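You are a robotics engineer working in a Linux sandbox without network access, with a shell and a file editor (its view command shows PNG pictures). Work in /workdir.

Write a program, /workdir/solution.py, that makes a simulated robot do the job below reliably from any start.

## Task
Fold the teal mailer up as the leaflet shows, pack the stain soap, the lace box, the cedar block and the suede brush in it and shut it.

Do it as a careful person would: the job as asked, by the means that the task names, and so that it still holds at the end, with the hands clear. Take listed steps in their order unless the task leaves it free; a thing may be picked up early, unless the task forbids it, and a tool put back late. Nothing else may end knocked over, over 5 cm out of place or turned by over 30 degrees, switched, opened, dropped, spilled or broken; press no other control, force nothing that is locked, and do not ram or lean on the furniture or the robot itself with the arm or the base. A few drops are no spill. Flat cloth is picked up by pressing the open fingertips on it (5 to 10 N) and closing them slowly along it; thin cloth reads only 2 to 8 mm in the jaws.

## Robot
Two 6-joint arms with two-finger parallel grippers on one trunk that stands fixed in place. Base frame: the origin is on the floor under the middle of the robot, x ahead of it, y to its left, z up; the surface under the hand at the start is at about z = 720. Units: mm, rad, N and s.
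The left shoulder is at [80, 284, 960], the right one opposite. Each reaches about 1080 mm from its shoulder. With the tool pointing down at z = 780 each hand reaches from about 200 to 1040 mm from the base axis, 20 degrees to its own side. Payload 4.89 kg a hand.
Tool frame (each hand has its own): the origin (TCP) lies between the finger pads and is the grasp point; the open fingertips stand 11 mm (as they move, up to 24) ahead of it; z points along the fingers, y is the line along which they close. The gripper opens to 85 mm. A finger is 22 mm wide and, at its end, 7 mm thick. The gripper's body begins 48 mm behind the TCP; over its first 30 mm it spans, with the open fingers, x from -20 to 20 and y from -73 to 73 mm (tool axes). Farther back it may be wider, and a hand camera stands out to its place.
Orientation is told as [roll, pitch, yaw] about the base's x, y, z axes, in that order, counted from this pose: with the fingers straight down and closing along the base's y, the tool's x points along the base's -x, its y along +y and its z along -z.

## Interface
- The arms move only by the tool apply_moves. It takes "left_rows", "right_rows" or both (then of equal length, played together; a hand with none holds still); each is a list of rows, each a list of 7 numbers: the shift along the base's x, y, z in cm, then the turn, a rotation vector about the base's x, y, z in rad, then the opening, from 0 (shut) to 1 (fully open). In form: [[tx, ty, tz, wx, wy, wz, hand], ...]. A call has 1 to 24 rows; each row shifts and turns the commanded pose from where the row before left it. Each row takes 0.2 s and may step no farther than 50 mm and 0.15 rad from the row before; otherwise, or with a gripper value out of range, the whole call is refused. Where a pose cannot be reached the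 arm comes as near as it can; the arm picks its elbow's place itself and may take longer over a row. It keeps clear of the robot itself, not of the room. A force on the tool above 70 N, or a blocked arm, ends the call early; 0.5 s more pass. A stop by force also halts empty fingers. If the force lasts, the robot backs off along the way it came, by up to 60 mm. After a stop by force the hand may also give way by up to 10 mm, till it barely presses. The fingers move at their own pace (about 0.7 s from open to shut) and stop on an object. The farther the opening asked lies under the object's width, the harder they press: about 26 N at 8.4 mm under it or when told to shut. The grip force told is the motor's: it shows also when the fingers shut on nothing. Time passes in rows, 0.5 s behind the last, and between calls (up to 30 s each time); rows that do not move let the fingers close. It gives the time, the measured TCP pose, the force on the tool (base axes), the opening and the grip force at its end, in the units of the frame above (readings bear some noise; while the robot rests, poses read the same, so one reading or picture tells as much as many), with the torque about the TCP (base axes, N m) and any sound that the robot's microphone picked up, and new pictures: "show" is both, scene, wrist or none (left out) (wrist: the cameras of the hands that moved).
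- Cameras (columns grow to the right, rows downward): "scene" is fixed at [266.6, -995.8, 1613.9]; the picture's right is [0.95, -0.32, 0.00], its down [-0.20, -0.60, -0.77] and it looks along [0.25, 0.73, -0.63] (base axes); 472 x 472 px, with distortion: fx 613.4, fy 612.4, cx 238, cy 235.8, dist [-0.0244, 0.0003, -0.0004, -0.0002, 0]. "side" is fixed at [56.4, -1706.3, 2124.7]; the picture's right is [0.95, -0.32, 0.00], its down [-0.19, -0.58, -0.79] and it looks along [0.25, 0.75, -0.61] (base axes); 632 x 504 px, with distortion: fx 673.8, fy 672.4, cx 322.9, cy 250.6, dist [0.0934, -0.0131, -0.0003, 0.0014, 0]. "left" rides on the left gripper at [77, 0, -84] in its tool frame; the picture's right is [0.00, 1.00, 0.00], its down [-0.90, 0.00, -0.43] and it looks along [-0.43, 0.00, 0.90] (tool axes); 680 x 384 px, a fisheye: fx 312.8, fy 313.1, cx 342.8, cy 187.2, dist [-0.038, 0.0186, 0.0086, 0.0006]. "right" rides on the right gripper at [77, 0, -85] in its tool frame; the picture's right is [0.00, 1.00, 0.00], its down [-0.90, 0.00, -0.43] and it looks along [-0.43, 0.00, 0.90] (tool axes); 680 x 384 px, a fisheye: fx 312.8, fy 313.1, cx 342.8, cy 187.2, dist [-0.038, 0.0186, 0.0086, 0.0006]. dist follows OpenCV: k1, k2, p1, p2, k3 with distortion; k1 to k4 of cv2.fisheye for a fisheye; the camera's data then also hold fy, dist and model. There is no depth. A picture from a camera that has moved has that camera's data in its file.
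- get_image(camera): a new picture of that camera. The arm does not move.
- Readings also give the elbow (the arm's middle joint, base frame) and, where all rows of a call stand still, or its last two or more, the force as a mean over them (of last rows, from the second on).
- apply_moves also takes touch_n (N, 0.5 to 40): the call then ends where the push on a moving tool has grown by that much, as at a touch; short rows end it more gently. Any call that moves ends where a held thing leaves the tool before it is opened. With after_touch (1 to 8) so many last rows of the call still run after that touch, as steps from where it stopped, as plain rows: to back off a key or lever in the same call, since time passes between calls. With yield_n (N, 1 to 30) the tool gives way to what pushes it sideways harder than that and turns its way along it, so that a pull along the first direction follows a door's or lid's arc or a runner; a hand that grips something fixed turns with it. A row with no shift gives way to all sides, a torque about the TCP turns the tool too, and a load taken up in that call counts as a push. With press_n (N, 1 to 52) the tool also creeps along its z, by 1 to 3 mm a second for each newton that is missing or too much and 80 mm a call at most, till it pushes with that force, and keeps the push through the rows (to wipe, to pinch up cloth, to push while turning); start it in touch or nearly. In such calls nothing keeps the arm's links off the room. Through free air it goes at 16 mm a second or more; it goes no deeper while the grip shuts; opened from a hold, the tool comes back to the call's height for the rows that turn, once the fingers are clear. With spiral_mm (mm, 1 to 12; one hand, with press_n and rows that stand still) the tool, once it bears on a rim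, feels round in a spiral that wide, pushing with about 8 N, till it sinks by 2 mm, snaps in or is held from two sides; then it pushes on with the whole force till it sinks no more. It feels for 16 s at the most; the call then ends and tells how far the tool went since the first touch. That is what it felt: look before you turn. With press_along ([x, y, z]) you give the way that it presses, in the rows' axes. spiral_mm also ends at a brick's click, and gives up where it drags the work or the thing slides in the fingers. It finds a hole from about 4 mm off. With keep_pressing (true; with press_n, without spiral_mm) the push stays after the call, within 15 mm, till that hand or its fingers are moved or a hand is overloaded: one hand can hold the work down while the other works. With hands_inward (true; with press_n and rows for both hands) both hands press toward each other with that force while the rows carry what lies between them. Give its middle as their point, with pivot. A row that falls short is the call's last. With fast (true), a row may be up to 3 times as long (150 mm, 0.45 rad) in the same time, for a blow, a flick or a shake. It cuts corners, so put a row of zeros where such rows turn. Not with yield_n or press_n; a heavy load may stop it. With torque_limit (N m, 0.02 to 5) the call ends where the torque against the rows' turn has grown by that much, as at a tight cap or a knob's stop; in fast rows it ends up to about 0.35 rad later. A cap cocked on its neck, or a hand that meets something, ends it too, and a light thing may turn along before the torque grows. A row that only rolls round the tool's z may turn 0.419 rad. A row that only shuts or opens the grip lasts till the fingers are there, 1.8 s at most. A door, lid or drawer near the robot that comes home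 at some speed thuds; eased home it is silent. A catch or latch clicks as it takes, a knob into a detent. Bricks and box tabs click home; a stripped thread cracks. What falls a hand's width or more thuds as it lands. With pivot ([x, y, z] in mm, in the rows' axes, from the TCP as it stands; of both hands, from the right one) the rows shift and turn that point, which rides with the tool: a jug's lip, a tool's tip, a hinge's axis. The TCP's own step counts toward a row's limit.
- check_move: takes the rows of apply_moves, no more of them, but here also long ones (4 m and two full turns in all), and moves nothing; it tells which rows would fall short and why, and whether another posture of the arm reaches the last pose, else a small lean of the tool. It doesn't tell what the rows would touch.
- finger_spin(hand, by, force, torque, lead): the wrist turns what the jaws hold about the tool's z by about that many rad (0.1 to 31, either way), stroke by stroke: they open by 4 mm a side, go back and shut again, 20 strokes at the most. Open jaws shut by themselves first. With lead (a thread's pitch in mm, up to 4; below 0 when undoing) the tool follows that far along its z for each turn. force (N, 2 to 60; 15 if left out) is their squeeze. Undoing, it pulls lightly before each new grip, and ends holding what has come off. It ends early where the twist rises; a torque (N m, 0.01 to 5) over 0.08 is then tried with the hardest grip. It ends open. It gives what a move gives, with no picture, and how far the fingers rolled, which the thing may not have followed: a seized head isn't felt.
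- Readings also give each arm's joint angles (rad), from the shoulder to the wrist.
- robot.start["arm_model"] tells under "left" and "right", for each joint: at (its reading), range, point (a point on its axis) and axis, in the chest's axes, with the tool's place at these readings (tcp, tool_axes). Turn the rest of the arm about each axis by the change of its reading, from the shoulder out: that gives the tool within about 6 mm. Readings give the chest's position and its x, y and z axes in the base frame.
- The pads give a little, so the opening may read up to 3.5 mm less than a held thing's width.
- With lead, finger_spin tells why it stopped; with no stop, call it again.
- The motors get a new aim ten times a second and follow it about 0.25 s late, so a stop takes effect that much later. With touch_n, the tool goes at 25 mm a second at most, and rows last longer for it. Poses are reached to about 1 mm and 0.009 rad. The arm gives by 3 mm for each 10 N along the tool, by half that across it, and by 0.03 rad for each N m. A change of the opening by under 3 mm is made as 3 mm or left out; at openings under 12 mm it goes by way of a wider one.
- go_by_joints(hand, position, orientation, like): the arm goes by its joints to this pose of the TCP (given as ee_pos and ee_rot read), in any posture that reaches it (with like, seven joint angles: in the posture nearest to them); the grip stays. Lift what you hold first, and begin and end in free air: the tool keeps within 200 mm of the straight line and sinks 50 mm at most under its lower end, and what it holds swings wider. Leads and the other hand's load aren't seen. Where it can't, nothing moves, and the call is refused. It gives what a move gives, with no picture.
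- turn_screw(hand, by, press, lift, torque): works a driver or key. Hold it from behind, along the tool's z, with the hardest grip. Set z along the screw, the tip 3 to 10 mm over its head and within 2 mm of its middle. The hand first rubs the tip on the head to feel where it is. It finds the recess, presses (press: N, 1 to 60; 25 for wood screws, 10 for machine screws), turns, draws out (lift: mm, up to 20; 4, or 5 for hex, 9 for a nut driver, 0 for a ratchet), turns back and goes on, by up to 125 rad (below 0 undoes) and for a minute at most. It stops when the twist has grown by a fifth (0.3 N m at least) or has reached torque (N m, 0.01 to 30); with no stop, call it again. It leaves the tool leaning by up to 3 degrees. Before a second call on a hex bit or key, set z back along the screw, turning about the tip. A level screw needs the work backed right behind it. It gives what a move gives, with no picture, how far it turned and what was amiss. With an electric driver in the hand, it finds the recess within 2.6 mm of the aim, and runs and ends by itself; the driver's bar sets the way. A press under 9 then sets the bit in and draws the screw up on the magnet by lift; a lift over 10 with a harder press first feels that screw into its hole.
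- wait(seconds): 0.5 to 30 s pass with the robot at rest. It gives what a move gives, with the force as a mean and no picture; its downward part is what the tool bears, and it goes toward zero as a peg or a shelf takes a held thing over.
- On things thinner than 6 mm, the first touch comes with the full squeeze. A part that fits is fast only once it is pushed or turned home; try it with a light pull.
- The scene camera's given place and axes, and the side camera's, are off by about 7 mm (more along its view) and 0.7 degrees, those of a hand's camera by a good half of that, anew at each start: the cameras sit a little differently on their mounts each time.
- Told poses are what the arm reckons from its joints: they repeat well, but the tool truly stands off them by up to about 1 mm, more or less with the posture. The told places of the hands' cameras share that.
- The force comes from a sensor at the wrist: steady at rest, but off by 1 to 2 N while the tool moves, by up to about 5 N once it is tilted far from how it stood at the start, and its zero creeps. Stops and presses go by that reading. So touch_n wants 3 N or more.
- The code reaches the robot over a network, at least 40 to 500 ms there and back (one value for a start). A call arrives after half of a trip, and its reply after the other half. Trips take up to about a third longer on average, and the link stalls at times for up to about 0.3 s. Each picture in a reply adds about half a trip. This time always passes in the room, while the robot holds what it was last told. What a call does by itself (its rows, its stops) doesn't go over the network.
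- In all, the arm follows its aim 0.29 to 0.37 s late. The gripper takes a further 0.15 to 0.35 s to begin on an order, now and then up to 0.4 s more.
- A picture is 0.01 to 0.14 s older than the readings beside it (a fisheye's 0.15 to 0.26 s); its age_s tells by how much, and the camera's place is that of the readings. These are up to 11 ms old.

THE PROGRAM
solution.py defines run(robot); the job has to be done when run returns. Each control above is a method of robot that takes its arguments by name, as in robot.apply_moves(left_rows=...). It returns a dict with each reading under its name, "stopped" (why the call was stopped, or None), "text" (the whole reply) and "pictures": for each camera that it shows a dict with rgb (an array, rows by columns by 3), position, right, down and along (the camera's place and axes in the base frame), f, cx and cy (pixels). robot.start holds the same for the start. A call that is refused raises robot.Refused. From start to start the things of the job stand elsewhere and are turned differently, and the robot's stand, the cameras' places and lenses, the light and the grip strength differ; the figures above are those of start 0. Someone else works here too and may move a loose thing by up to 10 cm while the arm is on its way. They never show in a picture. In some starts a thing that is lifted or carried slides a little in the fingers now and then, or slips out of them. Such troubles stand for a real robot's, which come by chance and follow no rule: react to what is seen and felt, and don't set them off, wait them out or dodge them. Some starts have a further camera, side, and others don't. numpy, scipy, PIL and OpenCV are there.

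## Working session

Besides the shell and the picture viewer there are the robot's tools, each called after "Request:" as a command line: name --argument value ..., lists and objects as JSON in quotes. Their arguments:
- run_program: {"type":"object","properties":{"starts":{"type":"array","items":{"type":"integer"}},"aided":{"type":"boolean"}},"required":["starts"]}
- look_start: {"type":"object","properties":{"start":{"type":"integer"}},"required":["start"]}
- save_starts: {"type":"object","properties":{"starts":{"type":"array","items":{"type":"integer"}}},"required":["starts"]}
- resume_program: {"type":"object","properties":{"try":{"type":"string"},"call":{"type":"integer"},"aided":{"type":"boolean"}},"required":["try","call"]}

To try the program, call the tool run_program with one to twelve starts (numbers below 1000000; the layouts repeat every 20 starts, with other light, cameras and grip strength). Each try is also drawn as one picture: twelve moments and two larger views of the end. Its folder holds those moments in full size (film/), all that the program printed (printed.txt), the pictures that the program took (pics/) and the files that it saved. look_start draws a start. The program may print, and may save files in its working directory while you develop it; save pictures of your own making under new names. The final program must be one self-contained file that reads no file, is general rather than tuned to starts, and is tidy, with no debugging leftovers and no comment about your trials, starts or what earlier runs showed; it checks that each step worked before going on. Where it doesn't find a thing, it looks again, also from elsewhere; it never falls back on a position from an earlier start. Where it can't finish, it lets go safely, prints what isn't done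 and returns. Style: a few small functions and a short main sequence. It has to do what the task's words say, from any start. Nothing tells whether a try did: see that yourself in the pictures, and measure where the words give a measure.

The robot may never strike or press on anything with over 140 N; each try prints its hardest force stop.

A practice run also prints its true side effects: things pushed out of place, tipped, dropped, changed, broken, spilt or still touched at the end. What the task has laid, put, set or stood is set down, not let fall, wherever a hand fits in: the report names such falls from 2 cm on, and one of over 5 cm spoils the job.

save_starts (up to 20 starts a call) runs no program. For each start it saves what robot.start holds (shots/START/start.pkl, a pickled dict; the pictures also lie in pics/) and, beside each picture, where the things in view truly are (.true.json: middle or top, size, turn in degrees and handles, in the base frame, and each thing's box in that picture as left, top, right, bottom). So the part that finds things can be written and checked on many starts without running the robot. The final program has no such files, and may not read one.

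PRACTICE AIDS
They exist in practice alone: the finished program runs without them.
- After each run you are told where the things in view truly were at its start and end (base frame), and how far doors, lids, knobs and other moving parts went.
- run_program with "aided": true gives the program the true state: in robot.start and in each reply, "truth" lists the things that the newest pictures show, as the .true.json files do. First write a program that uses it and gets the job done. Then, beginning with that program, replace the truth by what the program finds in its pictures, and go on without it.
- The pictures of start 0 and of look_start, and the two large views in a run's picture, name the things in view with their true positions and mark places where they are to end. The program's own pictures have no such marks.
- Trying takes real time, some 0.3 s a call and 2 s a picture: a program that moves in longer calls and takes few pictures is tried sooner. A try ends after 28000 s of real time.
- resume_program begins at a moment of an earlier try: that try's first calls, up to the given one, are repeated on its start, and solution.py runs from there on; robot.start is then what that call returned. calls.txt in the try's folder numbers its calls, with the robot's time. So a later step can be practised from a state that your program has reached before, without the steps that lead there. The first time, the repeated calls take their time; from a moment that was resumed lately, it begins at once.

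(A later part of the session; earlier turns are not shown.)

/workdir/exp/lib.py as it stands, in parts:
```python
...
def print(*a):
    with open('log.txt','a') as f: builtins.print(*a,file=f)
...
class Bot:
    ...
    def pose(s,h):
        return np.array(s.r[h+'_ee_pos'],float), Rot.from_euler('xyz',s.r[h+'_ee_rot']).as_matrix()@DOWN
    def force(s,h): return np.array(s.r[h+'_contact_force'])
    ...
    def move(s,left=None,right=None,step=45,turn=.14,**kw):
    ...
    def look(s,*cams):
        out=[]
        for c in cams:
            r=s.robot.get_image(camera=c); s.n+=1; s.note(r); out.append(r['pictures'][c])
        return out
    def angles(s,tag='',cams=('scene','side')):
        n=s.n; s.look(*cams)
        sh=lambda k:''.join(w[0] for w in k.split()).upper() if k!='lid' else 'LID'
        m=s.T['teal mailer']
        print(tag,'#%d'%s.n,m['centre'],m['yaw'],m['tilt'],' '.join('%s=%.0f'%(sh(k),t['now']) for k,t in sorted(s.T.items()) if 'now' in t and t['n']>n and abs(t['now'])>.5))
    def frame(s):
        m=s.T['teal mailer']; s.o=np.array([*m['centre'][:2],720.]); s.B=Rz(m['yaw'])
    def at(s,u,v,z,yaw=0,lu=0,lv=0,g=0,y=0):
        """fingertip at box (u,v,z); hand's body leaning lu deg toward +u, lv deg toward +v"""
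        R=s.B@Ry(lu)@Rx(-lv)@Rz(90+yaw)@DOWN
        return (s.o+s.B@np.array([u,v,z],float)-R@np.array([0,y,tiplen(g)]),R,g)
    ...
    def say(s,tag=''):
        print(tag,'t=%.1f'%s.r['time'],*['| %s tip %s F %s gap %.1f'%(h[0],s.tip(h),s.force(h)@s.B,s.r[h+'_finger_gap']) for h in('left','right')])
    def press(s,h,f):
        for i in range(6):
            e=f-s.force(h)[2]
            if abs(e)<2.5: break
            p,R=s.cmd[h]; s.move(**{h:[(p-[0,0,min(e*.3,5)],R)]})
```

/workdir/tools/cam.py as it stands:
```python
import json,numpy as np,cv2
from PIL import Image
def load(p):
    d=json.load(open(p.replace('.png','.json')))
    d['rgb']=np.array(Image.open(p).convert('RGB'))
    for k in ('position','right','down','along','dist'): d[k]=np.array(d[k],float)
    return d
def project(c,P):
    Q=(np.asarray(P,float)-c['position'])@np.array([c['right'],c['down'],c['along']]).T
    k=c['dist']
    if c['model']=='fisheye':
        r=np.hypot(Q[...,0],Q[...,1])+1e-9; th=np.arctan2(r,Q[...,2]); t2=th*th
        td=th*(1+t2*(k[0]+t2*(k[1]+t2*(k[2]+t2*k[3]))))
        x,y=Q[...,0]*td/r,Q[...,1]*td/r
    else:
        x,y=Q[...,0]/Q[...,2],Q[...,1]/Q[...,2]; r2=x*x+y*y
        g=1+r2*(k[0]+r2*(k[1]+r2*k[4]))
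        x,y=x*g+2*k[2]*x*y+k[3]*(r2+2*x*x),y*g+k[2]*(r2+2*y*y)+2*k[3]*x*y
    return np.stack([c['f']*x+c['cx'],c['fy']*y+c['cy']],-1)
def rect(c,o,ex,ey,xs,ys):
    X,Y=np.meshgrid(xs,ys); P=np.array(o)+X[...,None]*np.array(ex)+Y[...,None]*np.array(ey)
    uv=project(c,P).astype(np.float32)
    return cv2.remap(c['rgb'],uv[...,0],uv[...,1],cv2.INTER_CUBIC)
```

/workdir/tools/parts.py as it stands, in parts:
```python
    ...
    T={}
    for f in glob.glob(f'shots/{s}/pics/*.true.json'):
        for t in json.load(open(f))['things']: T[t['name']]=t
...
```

```bash
cd /workdir; ./lg
```

```text
/workdir/runs/010_start7
z 0.84439024968583
touch t=8.6 | l tip [ 0.5 20.   9.6] F [ 1.7 -0.8  0.5] gap 85.2 | r tip [  24.5 -105.9    4.1] F [-0.  -0.3  0.9] gap 51.6
edge -112 t=16.4 | l tip [ 1.1 21.3  9.1] F [ 0.  -1.6 21.1] gap 85.6 | r tip [ 25.5 -90.5   3.8] F [ 0.5 -9.1  1.4] gap 52.8
arc 5 t=17.5 | l tip [ 0.9 22.2  9.1] F [ 0.2 -0.  20.2] gap 85.6 | r tip [ 25.6 -89.5   6.7] F [ 1.8 -7.1 -1.3] gap 52.4
arc 10 t=18.5 | l tip [ 0.9 22.2  9.1] F [ 0.7 -0.2 20.6] gap 85.6 | r tip [ 25.6 -88.9  11.4] F [-0.1 -6.7 -2.1] gap 52.4
 #14 [467.0, 8.0, 721.0] -86.0 0 FW=7
arc 15 t=19.9 | l tip [ 1.  22.3  9.1] F [ 0.4  0.5 20.4] gap 85.6 | r tip [ 25.7 -88.   15.2] F [-0.1 -7.2 -2.2] gap 52.4
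arc 20 t=21.0 | l tip [ 1.  22.4  9.1] F [ 0.3  0.1 20.6] gap 85.6 | r tip [ 25.2 -83.6  21.4] F [-0.2  0.1 -0.6] gap 51.2
arc 30 t=22.2 | l tip [ 1.  22.4  9.1] F [ 0.2  0.2 20.3] gap 85.6 | r tip [ 25.5 -80.   29.4] F [ 0.2  0.1 -1. ] gap 51.2
 #18 [467.0, 8.0, 721.0] -86.0 0 
arc 40 t=23.8 | l tip [ 1.  22.4  9.1] F [ 0.5  0.1 20.7] gap 86.0 | r tip [ 25.4 -74.6  36.6] F [ 0.6 -0.3 -0.3] gap 51.2
arc 50 t=25.0 | l tip [ 1.  22.4  9.1] F [ 0.5  0.2 20.3] gap 86.0 | r tip [ 25.5 -68.5  43.6] F [ 0.3 -0.9 -0.2] gap 51.2
 #21 [467.0, 8.0, 721.0] -86.0 0 
held #23 [467.0, 8.0, 721.0] -86.0 0 
free #25 [467.0, 8.0, 721.0] -86.0 0 
fold 60 t=40.4 | l tip [-0.  49.5 10.6] F [ 0.6 -3.6 14.9] gap 85.6 | r tip [ 24.9 -92.5  39.8] F [ 0.4 -0.5 -1.3] gap 0.0
held #34 [468.0, 8.0, 722.0] -86.0 0 
free #36 [468.0, 8.0, 722.0] -86.0 0 
fold 75 t=44.7 | l tip [-0.  49.6 10.6] F [ 0.5 -3.9 15. ] gap 85.6 | r tip [ 25.1 -82.4  44.6] F [ 0.1 -0.5 -0.9] gap 0.0
held #38 [468.0, 8.0, 722.0] -86.0 0 
free #40 [468.0, 8.0, 722.0] -86.0 0 
fold 90 t=50.2 | l tip [-0.  49.7 10.6] F [ 0.8 -3.6 14.9] gap 85.6 | r tip [ 24.9 -70.1  47. ] F [ 0.6 -0.2 -1.4] gap 0.0
held #42 [468.0, 8.0, 722.0] -86.0 0 
free #44 [468.0, 8.0, 722.0] -86.0 0 
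later #45 [468.0, 8.0, 722.0] -86.0 0 
after hold t=100.2 | l tip [ 0.2 50.  10.6] F [ 1.4 -2.5 14.9] gap 85.6 | r tip [ 24.6 -70.3  46.3] F [ 0.6 -0.3 -1.5] gap 0.0
free2 #48 [469.0, 8.0, 722.0] -86.0 0 
fold 105 t=106.1 | l tip [ 0.5 50.1 10.5] F [ 1.4 -2.4 14.7] gap 85.6 | r tip [ 23.9 -59.5  45.6] F [ 0.6 -0.9 -0.5] gap 0.0
held #50 [469.0, 8.0, 722.0] -86.0 0 
free #52 [469.0, 8.0, 722.0] -86.0 0 
fold 120 t=113.4 | l tip [ 0.5 50.1 10.5] F [ 1.5 -2.3 14.6] gap 85.6 | r tip [ 24.3 -48.   41. ] F [-0.2 -0.5 -1. ] gap 0.0
held #54 [469.0, 8.0, 722.0] -86.0 0 
free #56 [469.0, 8.0, 722.0] -86.0 0 
fold 135 t=121.3 | l tip [ 0.5 50.1 10.5] F [ 1.4 -2.  14.7] gap 85.6 | r tip [ 23.3 -38.3  34.4] F [-0.1 -0.6 -1.1] gap 0.0
held #58 [469.0, 8.0, 722.0] -86.0 0 
free #60 [469.0, 8.0, 722.0] -86.0 0 
later #61 [469.0, 8.0, 722.0] -86.0 0 
after hold t=173.9 | l tip [ 0.6 50.3 10.5] F [ 1.2 -1.6 14.6] gap 85.6 | r tip [ 24.  -38.7  34. ] F [-0.  -0.2 -0.6] gap 0.0
free2 #64 [469.0, 8.0, 722.0] -86.0 0 
fold 150 t=182.6 | l tip [ 0.6 50.3 10.5] F [ 1.5 -1.4 14.8] gap 85.6 | r tip [ 23.9 -31.5  25.2] F [ 0.3 -0.5 -1.1] gap 0.0
held #66 [469.0, 8.0, 722.0] -86.0 0 
free #68 [469.0, 8.0, 722.0] -86.0 0 
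fold 165 t=192.3 | l tip [ 0.6 50.4 10.5] F [ 1.4 -1.5 15. ] gap 85.6 | r tip [ 23.3 -26.6  14.4] F [-0.  -0.5 -1.1] gap 0.0
held #70 [469.0, 8.0, 722.0] -86.0 0 
free #72 [469.0, 8.0, 722.0] -86.0 0 
```

```bash
cd /workdir; cat > exp/e6.py <<'E'
def run(robot):
    b=Bot(robot); b.frame(); at=b.at
    g=1
    A=lambda v,z,lv=-5,g=g:at(25,v,z,yaw=90,lv=lv,g=g,y=42.5*g)
    b.move(left=[at(0,30,150,lv=45,g=1)],right=[A(-135,100)])
    b.move(left=[at(0,30,16,lv=45,g=1)],right=[A(-130,10)])
    b.move(right=[A(-130,-5)],touch_n=4)
    z=10+(b.pose('right')[0][2]-A(-130,10)[0][2]); print('z',z)
    r=b.move(left=[at(0,30,-5,lv=45,g=1)],touch_n=4); b.say('touch')
    b.press('left',35)
    b.move(right=[A(-130,z-.8),A(-120,z-.8)])
    for v in np.arange(-116,-100,2.):
        b.move(right=[A(v,z-.8)])
        if (b.force('right')@b.B)[1]<-16: break
    b.say('edge %.0f'%v)
    b.look('right'); b.frame2=b.T['teal mailer']['centre']; print(b.frame2)
    hv=-61.5+2
    rad=hv-v
    def arc(a): q=np.radians(a); return A(hv-rad*np.cos(q),z-.8+rad*np.sin(q))
    b.move(right=[arc(a) for a in (5,10,15,20,25,30)],show='wrist'); b.say('arc'); print(b.T['front wall']['now'])
    b.move(right=[arc(a) for a in (35,40,45,50,55)],show='wrist'); b.say('arc'); print(b.T['front wall']['now'])
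    b.move(right=[A(-140,45)]); b.angles('free',('right',))
    if b.T['front wall']['now']<5: return
    def P(a,r=45,g=0):
        q=np.radians(a); return A(hv-r*np.cos(q)-1.5*np.sin(q)-(7 if g==0 else 0),1.5+r*np.sin(q)-1.5*np.cos(q),g=g,lv=-20)
    b.move(right=[A(-140,15,g=0)]*5); b.move(right=[P(5,70)])
    b.move(right=[P(x) for x in (5,20,30,40)])
    for a in (60,75,90,105,120,135,150,165):
        b.move(right=[P(x) for x in range(50,a+1,5)]); b.say('fold %d'%a); b.angles('held',('right',))
        b.move(right=[P(x) for x in range(a,20,-10)]); b.angles('free',('right',))
        if a in(90,135):
            robot.wait(seconds=20); b.angles('later',('right',))
            b.move(right=[P(x) for x in range(30,a+1,5)]); robot.wait(seconds=20); b.r=robot.wait(seconds=1); b.say('after hold'); 
            b.move(right=[P(x) for x in range(a,20,-10)]); b.angles('free2',('right',))
E
./mk e6
```

```text
(no output)
```

Request:
run_program --starts '[7]' --aided true

```text
start 7: the program ran to its end; ended at 188 s after 68 calls; force stops 0; side effects: parcel is still touched; picture: runs/011_start7/film.png
truly, at the start (base frame, mm): teal mailer middle [464.0, 8.0, 721.0], turned -87.0 degrees; stain soap middle [722.0, 366.0, 738.0], turned 76.0 degrees; teal mailer inside top [468.0, 9.0, 723.0], turned -87.0 degrees; lace box middle [649.0, 380.0, 737.0], turned 70.0 degrees; cedar block middle [580.0, 409.0, 737.0], turned 76.0 degrees; suede brush middle [507.0, 423.0, 737.0], turned 70.0 degrees; teal mailer back wall middle [555.0, 13.0, 721.0], turned to -0.0 degrees (shut 90.0, open 0.0); teal mailer lid middle [643.0, 18.0, 721.0], turned to -0.0 degrees (shut 90.0, open 0.0); teal mailer right back ear middle [560.0, -109.0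, 721.0], turned to 0.0 degrees (shut 90.0, open 0.0); teal mailer right lid wing middle [651.0, -90.0, 721.0], turned to 0.0 degrees (shut 90.0, open 0.0); goods board middle [614.0, 395.0, 724.0], turned 73.0 degrees; teal mailer left back ear middle [546.0, 135.0, 721.0], turned to 0.0 degrees (shut 90.0, open 0.0); teal mailer right outer wall middle [471.0, -119.0, 721.0], turned to 0.0 degrees (shut 90.0, open 0.0); teal mailer left lid wing middle [638.0, 127.0, 721.0], turned to 0.0 degrees (shut 90.0, open 0.0); teal mailer tuck flap middle [728.0, 23.0, 721.0], turned to -0.0 degrees (shut 90.0, open 0.0); teal mailer left outer wall middle [457.0, 136.0, 721.0], turned to 0.0 degrees (shut 90.0, open 0.0)
truly, at the end (base frame, mm): teal mailer middle [469.0, 8.0, 721.0], turned -86.0 degrees; stain soap middle [722.0, 366.0, 738.0], turned 76.0 degrees; teal mailer inside top [473.0, 8.0, 723.0], turned -86.0 degrees; lace box middle [649.0, 380.0, 737.0], turned 70.0 degrees; cedar block middle [580.0, 409.0, 737.0], turned 76.0 degrees; suede brush middle [507.0, 423.0, 737.0], turned 70.0 degrees; teal mailer back wall middle [560.0, 14.0, 721.0], turned to 0.0 degrees (shut 90.0, open 0.0); teal mailer front wall middle [405.0, 4.0, 750.0], turned to 83.3 degrees (shut 90.0, open 0.0); teal mailer right front ear middle [406.0, -118.0, 748.0], turned to -15.0 degrees (shut 90.0, open 0.0); teal mailer right outer wall middle [478.0, -119.0, 722.0], turned to 0.0 degrees (shut 90.0, open 0.0); teal mailer left outer wall middle [461.0, 135.0, 722.0], turned to 0.1 degrees (shut 90.0, open 0.0); teal mailer right back ear middle [567.0, -108.0, 722.0], turned to 0.0 degrees (shut 90.0, open 0.0); teal mailer left back ear middle [550.0, 136.0, 722.0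], turned to 0.1 degrees (shut 90.0, open 0.0); teal mailer lid middle [649.0, 20.0, 721.0], turned to -0.0 degrees (shut 90.0, open 0.0); teal mailer left front ear middle [390.0, 125.0, 748.0], turned to -15.0 degrees (shut 90.0, open 0.0); teal mailer right wall top middle [480.0, -151.0, 722.0], turned to -0.0 degrees (shut 90.0, open 0.0)
truly, parts that move: teal mailer back wall turns from 90 (shut) to 0 (open) degrees: -0 at the start, -0 to -0 on the way, 0 at the end; teal mailer lid turns from 90 (shut) to 0 (open) degrees: -0 at the start, -0 to -0 on the way, -0 at the end; teal mailer right back ear turns from 90 (shut) to 0 (open) degrees: 0 at the start, 0 to 0.1 on the way, 0 at the end; teal mailer right lid wing turns from 90 (shut) to 0 (open) degrees: 0 at the start, 0 to 0 on the way, 0 at the end; teal mailer left back ear turns from 90 (shut) to 0 (open) degrees: 0 at the start, 0 to 0.1 on the way, 0.1 at the end; teal mailer right outer wall turns from 90 (shut) to 0 (open) degrees: 0 at the start, 0 to 0.1 on the way, 0 at the end; teal mailer left lid wing turns from 90 (shut) to 0 (open) degrees: 0 at the start, 0 to 0 on the way, 0 at the end; teal mailer tuck flap turns from 90 (shut) to 0 (open) degrees: -0 at the start, -0 to -0 on the way, -0 at the end
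```

```bash
cd /workdir; ./lg
```

```text
/workdir/runs/011_start7
z 0.137739254215262
touch t=7.9 | l tip [-0.8 29.4 10.3] F [ 2.1 -0.8  0. ] gap 85.2 | r tip [ 25.3 -87.5   3.9] F [0.1 0.1 0.2] gap 85.2
edge -106 t=19.2 | l tip [-0.2 33.2  9.5] F [ 0.5  2.9 31.2] gap 86.0 | r tip [ 25.5 -70.5   3.2] F [  1.3 -17.7   2.7] gap 85.6
[469.0, 8.0, 721.0]
arc t=21.5 | l tip [-0.2 34.3  9.6] F [ 0.6  4.4 30.6] gap 86.0 | r tip [ 25.6 -64.9  25.3] F [  2.4 -19.1   2.8] gap 85.6
22.7
arc t=23.5 | l tip [-0.2 34.4  9.5] F [ 0.7  5.1 30.1] gap 86.0 | r tip [ 25.3 -51.2  44.5] F [  1.6 -18.7  13.1] gap 85.6
46.6
free #19 [470.0, 8.0, 721.0] -86.0 0 FW=19
fold 60 t=32.0 | l tip [-0.1 34.5  9.6] F [ 0.7  4.5 30.7] gap 86.0 | r tip [ 25.5 -91.6  38.9] F [ 2.6 -4.  -2.6] gap 0.0
held #24 [470.0, 8.0, 721.0] -86.0 0 FW=62
free #26 [470.0, 8.0, 721.0] -86.0 0 FW=40
fold 75 t=36.3 | l tip [-0.1 34.5  9.6] F [ 0.8  4.4 30.8] gap 86.0 | r tip [ 25.2 -81.2  43.7] F [-0.9 -3.8 -2.5] gap 0.0
held #28 [470.0, 8.0, 721.0] -86.0 0 FW=73
free #30 [470.0, 8.0, 721.0] -86.0 0 FW=39
fold 90 t=41.7 | l tip [-0.1 34.4  9.5] F [ 0.9  4.3 30.8] gap 86.0 | r tip [ 24.7 -69.5  46.7] F [-0.3 -3.7 -0.9] gap 0.0
held #32 [470.0, 8.0, 721.0] -86.0 0 FW=85
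free #34 [470.0, 8.0, 721.0] -86.0 0 FW=43
later #35 [470.0, 8.0, 721.0] -86.0 0 FW=43
after hold t=91.7 | l tip [-0.1 34.   9.5] F [ 0.9  3.2 31.1] gap 86.4 | r tip [ 24.8 -68.4  46.7] F [ 0.3 -3.1 -1.5] gap 0.0
free2 #38 [470.0, 8.0, 721.0] -86.0 0 FW=50
fold 105 t=97.6 | l tip [-0.1 34.   9.5] F [ 1.1  3.2 31.3] gap 86.4 | r tip [ 24.3 -56.9  46.3] F [ 0.3 -3.7  0.9] gap 0.0
held #40 [470.0, 8.0, 721.0] -86.0 0 FW=98
free #42 [470.0, 8.0, 721.0] -86.0 0 FW=53
fold 120 t=104.8 | l tip [-0.2 33.9  9.5] F [ 1.2  3.1 31.1] gap 86.4 | r tip [ 24.7 -46.9  42. ] F [-0.6 -3.   2. ] gap 0.0
held #44 [470.0, 8.0, 721.0] -86.0 0 FW=110
free #46 [470.0, 8.0, 721.0] -86.0 0 FW=59
fold 135 t=112.6 | l tip [-0.2 33.8  9.5] F [ 1.   3.1 31.3] gap 86.4 | r tip [ 24.6 -36.3  35.1] F [-0.1 -2.5  3.2] gap 0.0
held #48 [470.0, 8.0, 721.0] -86.0 0 FW=124
free #50 [470.0, 8.0, 721.0] -86.0 0 FW=66
later #51 [470.0, 8.0, 721.0] -86.0 0 FW=66
after hold t=165.1 | l tip [ 0.2 33.5  9.4] F [ 0.2  2.3 31.4] gap 86.4 | r tip [ 24.5 -36.4  34.8] F [-0.1 -1.9  2.4] gap 0.0
free2 #54 [469.0, 8.0, 721.0] -86.0 0 FW=74
fold 150 t=174.0 | l tip [ 0.1 33.4  9.4] F [ 0.5  2.5 31.3] gap 86.4 | r tip [ 24.1 -29.3  28.5] F [ 1.2 -3.4  7.4] gap 0.0
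held #56 [469.0, 8.0, 721.0] -86.0 0 FW=138 LFE=-6 RFE=-6
free #58 [469.0, 8.0, 721.0] -86.0 0 FW=78 LFE=-1 RFE=-1
fold 165 t=183.7 | l tip [ 0.1 33.4  9.3] F [ 0.5  2.6 31.2] gap 86.4 | r tip [ 24.1 -25.3  22.9] F [ 3.7 -7.1 19.8] gap 0.0
held #60 [469.0, 8.0, 721.0] -86.0 0 FW=148 LFE=-29 RFE=-29
free #62 [469.0, 8.0, 721.0] -86.0 0 FW=83 LFE=-15 RFE=-15
```

```bash
cd /workdir; sed -n 17,22p runs/011_start7/calls.txt; cat > exp/e7.py <<'E'
def run(robot):
    b=Bot(robot); b.look('right'); b.frame(); at=b.at
    A=lambda v,z,lv=-5,g=1:at(25,v,z,yaw=90,lv=lv,g=g,y=42.5*g)
    hv=-61.5
    def P(a,r=45,g=0):
        q=np.radians(a); return A(hv-r*np.cos(q)-1.5*np.sin(q)-(7 if g==0 else 0),1.5+r*np.sin(q)-1.5*np.cos(q),g=g,lv=-20)
    b.move(right=[A(-150,15,g=0)]*5); b.move(right=[P(5,75)])
    b.move(right=[P(x) for x in (5,20,30,40)])
    for a,holds in ((110,(0,0,0,5,10,20,30,60)),(140,(0,10,30,60))):
      for t in holds:
        b.move(right=[P(x) for x in range(20,a+1,10)])
        for k in range(0,t,30): b.r=robot.wait(seconds=min(t,30))
        if t in(0,60): b.say('fold %d'%a); b.angles('held',('right',))
        b.move(right=[P(x) for x in range(a,20,-10)]); b.angles('free after %d'%t,('right',))
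      robot.wait(seconds=30); b.angles('later',('right',))
E
./mk e7
```

```text
17 23.5 s apply_moves
18 24.9 s apply_moves
19 25.1 s get_image
20 27.4 s apply_moves
21 28.8 s apply_moves
22 30.5 s apply_moves
```

Request:
resume_program --try "011_start7" --call 19 --aided true

```text
start 7: the program ran to its end; ended at 402 s after 60 calls; force stops 0; side effects: parcel is still touched; picture: runs/012_start7/film.png
truly, at the start (base frame, mm): teal mailer middle [464.0, 8.0, 721.0], turned -87.0 degrees; stain soap middle [722.0, 366.0, 738.0], turned 76.0 degrees; teal mailer inside top [468.0, 9.0, 723.0], turned -87.0 degrees; lace box middle [649.0, 380.0, 737.0], turned 70.0 degrees; cedar block middle [580.0, 409.0, 737.0], turned 76.0 degrees; suede brush middle [507.0, 423.0, 737.0], turned 70.0 degrees; teal mailer back wall middle [555.0, 13.0, 721.0], turned to -0.0 degrees (shut 90.0, open 0.0); teal mailer lid middle [643.0, 18.0, 721.0], turned to -0.0 degrees (shut 90.0, open 0.0); teal mailer right back ear middle [560.0, -109.0, 721.0], turned to 0.0 degrees (shut 90.0, open 0.0); teal mailer right lid wing middle [651.0, -90.0, 721.0], turned to 0.0 degrees (shut 90.0, open 0.0); goods board middle [614.0, 395.0, 724.0], turned 73.0 degrees; teal mailer left back ear middle [546.0, 135.0, 721.0], turned to 0.0 degrees (shut 90.0, open 0.0); teal mailer right outer wall middle [471.0, -119.0, 721.0], turned to 0.0 degrees (shut 90.0, open 0.0); teal mailer left lid wing middle [638.0, 127.0, 721.0], turned to 0.0 degrees (shut 90.0, open 0.0); teal mailer tuck flap middle [728.0, 23.0, 721.0], turned to -0.0 degrees (shut 90.0, open 0.0); teal mailer left outer wall middle [457.0, 136.0, 721.0], turned to 0.0 degrees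 (shut 90.0, open 0.0)
truly, at the end (base frame, mm): teal mailer middle [470.0, 8.0, 721.0], turned -86.0 degrees; stain soap middle [722.0, 366.0, 738.0], turned 76.0 degrees; teal mailer inside top [474.0, 8.0, 723.0], turned -86.0 degrees; lace box middle [649.0, 380.0, 737.0], turned 70.0 degrees; cedar block middle [580.0, 409.0, 737.0], turned 76.0 degrees; suede brush middle [507.0, 423.0, 737.0], turned 70.0 degrees; teal mailer back wall middle [560.0, 14.0, 721.0], turned to 0.0 degrees (shut 90.0, open 0.0); teal mailer front wall middle [403.0, 3.0, 750.0], turned to 80.0 degrees (shut 90.0, open 0.0); teal mailer right front ear middle [411.0, -119.0, 749.0], turned to -0.8 degrees (shut 90.0, open 0.0); teal mailer left outer wall middle [461.0, 135.0, 722.0], turned to 0.1 degrees (shut 90.0, open 0.0); teal mailer right outer wall middle [478.0, -119.0, 722.0], turned to 0.0 degrees (shut 90.0, open 0.0); teal mailer left back ear middle [550.0, 136.0, 722.0], turned to 0.1 degrees (shut 90.0, open 0.0); teal mailer right back ear middle [567.0, -108.0, 722.0], turned to 0.0 degrees (shut 90.0, open 0.0); teal mailer lid middle [649.0, 20.0, 721.0], turned to -0.0 degrees (shut 90.0, open 0.0); teal mailer left front ear middle [395.0, 125.0, 749.0], turned to -0.8 degrees (shut 90.0, open 0.0); teal mailer left wall top middle [459.0, 167.0, 722.0], turned to -0.0 degrees (shut 90.0, open 0.0)
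truly, parts that move: teal mailer back wall turns from 90 (shut) to 0 (open) degrees: -0 at the start, -0 to -0 on the way, 0 at the end; teal mailer lid turns from 90 (shut) to 0 (open) degrees: -0 at the start, -0 to -0 on the way, -0 at the end; teal mailer right back ear turns from 90 (shut) to 0 (open) degrees: 0 at the start, 0 to 0.1 on the way, 0 at the end; teal mailer right lid wing turns from 90 (shut) to 0 (open) degrees: 0 at the start, 0 to 0 on the way, 0 at the end; teal mailer left back ear turns from 90 (shut) to 0 (open) degrees: 0 at the start, 0 to 0.1 on the way, 0.1 at the end; teal mailer right outer wall turns from 90 (shut) to 0 (open) degrees: 0 at the start, 0 to 0.1 on the way, 0 at the end; teal mailer left lid wing turns from 90 (shut) to 0 (open) degrees: 0 at the start, 0 to 0 on the way, 0 at the end; teal mailer tuck flap turns from 90 (shut) to 0 (open) degrees: -0 at the start, -0 to -0 on the way, -0 at the end
```

```bash
cd /workdir; ./lg | cut -c1-170
```

```text
/workdir/runs/012_start7
fold 110 t=33.5 | l tip [-0.  28.5  9.2] F [ 0.7  4.7 30.3] gap 86.0 | r tip [ 25.4 -54.9  44.2] F [ 0.5 -3.6 -1.6] gap 0.0
held #6 [470.0, 8.0, 721.0] -86.0 0 FW=107
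free after 0 #8 [470.0, 8.0, 721.0] -86.0 0 FW=54
fold 110 t=39.7 | l tip [-0.  28.5  9.2] F [ 0.9  4.5 30.3] gap 86.0 | r tip [ 25.5 -55.   44.4] F [-0.7 -4.2 -0.9] gap 0.0
held #10 [470.0, 8.0, 721.0] -86.0 0 FW=106
free after 0 #12 [470.0, 8.0, 721.0] -86.0 0 FW=58
fold 110 t=45.9 | l tip [-0.  28.4  9.2] F [ 0.8  4.4 30.6] gap 86.0 | r tip [ 25.5 -55.   44.4] F [-0.6 -3.8 -0.9] gap 0.0
held #14 [470.0, 8.0, 721.0] -86.0 0 FW=107
free after 0 #16 [470.0, 8.0, 721.0] -86.0 0 FW=60
free after 5 #19 [470.0, 8.0, 721.0] -86.0 0 FW=62
free after 10 #22 [470.0, 8.0, 721.0] -86.0 0 FW=62
free after 20 #25 [470.0, 8.0, 721.0] -86.0 0 FW=63
free after 30 #28 [470.0, 8.0, 721.0] -86.0 0 FW=63
fold 110 t=204.6 | l tip [ 0.  27.4  9.4] F [ 0.5  2.6 31.3] gap 86.4 | r tip [ 25.2 -54.6  44.5] F [ 0.  -3.7 -1.4] gap 0.0
held #30 [470.0, 8.0, 721.0] -86.0 0 FW=108
free after 60 #32 [470.0, 8.0, 721.0] -86.0 0 FW=63
later #33 [470.0, 8.0, 721.0] -86.0 0 FW=63
fold 140 t=242.4 | l tip [-0.  27.2  9.4] F [ 0.5  2.2 31.1] gap 86.4 | r tip [ 25.5 -34.8  33.3] F [ 0.7 -3.2  3.4] gap 0.0
held #35 [470.0, 8.0, 721.0] -86.0 0 FW=134
free after 0 #37 [470.0, 8.0, 721.0] -86.0 0 FW=71 LFE=-1 RFE=-1
free after 10 #40 [470.0, 8.0, 721.0] -86.0 0 FW=80 LFE=-1 RFE=-1
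free after 30 #43 [470.0, 8.0, 721.0] -86.0 0 FW=80 LFE=-1 RFE=-1
fold 140 t=366.8 | l tip [ 0.1 27.1  9.3] F [-0.2  2.  30.9] gap 86.8 | r tip [ 25.4 -34.9  32.4] F [ 0.2 -3.6  1.3] gap 0.0
held #45 [470.0, 8.0, 721.0] -86.0 0 FW=135 LFE=-1 RFE=-1
free after 60 #47 [470.0, 8.0, 721.0] -86.0 0 FW=80 LFE=-1 RFE=-1
later #48 [470.0, 8.0, 721.0] -86.0 0 FW=80 LFE=-1 RFE=-1
```

```bash
cd /workdir; python3 -V; python3 - <<'E'
import importlib
for m in ('mujoco','numba','matplotlib','trimesh','pybullet','skimage','sklearn','torch','cv2','scipy','numpy'):
    try: x=importlib.import_module(m); print(m,getattr(x,'__version__',''))
    except Exception as e: print(m,'no',type(e).__name__)
E
which gcc g++ cc clang; ls -la --time-style=full-iso runs/ | tail -14
```

```text
Python 3.13.15
mujoco 3.10.0
numba no ModuleNotFoundError
matplotlib no ModuleNotFoundError
trimesh no ModuleNotFoundError
pybullet no ModuleNotFoundError
skimage no ModuleNotFoundError
sklearn no ModuleNotFoundError
torch no ModuleNotFoundError
cv2 4.12.0
scipy 1.16.1
numpy 2.3.5
total 52
drwxr-xr-x 13 agent agent 4096 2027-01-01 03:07:13.519383197 +0000 .
drwxr-xr-x 10 agent agent 4096 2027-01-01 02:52:48.213375595 +0000 ..
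drwxr-xr-x  4 agent agent 4096 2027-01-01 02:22:39.203270399 +0000 002_start6
drwxr-xr-x  4 agent agent 4096 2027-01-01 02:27:34.623282859 +0000 003_start7
drwxr-xr-x  4 agent agent 4096 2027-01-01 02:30:14.751289613 +0000 004_start7
drwxr-xr-x  4 agent agent 4096 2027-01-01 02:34:57.679301546 +0000 005_start7
drwxr-xr-x  4 agent agent 4096 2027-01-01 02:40:55.799316651 +0000 006_start7
drwxr-xr-x  4 agent agent 4096 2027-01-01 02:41:57.591319257 +0000 007_start7
drwxr-xr-x  4 agent agent 4096 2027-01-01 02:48:07.747334870 +0000 008_start7
drwxr-xr-x  4 agent agent 4096 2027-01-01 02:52:34.639346127 +0000 009_start7
drwxr-xr-x  4 agent agent 4096 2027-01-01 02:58:06.535360126 +0000 010_start7
drwxr-xr-x  4 agent agent 4096 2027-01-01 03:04:21.663375948 +0000 011_start7
drwxr-xr-x  4 agent agent 4096 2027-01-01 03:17:20.995408819 +0000 012_start7which: no gcc in (/usr/local/sbin:/usr/local/bin:/usr/sbin:/usr/bin:/sbin:/bin)
which: no g++ in (/usr/local/sbin:/usr/local/bin:/usr/sbin:/usr/bin:/sbin:/bin)
which: no cc in (/usr/local/sbin:/usr/local/bin:/usr/sbin:/usr/bin:/sbin:/bin)
which: no clang in (/usr/local/sbin:/usr/local/bin:/usr/sbin:/usr/bin:/sbin:/bin)
```

```bash
cd /workdir; cat > /tmp/a.py <<'E'
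import sys,glob; sys.path.insert(0,'tools')
from cam import *
outs=[]
for s in range(20):
    c=load(f'shots/{s}/pics/000_side.png')
    xs=np.arange(700,-900,-4.);ys=np.arange(1300,0,-4.)
    im=rect(c,[0,0,720],[0,1,0],[1,0,0],xs,ys)
    P=lambda x,y:(int((700-y)/4),int((1300-x)/4))
    T={}
    for f in glob.glob(f'shots/{s}/pics/*.true.json'):
        for t in json.load(open(f))['things']: T[t['name']]=t
    for n in('leaflet','goods board','teal mailer'):
        if n in T:
            t=T[n];a=np.radians(t['yaw']);R=np.array([[np.cos(a),-np.sin(a)],[np.sin(a),np.cos(a)]])
            q=np.array([[1,1],[1,-1],[-1,-1],[-1,1]])*np.array(t['size'][:2])/2@R.T+t['centre'][:2]
            cv2.polylines(im,[np.array([P(*p) for p in q])],True,(255,0,0))
    for x in range(100,1300,100):
        for y in range(-800,700,100): cv2.circle(im,P(x,y),1,(0,0,255) if y else (0,255,0),-1)
        cv2.putText(im,str(x),(0,P(x,0)[1]+3),0,.3,(255,255,0))
    cv2.putText(im,str(s),(360,20),0,.7,(255,0,0),2)
    outs.append(im)
Image.fromarray(np.vstack([np.hstack(outs[i:i+5]) for i in range(0,20,5)])).save('out/m.png')
E
python3 /tmp/a.py
```

```text
(no output)
```

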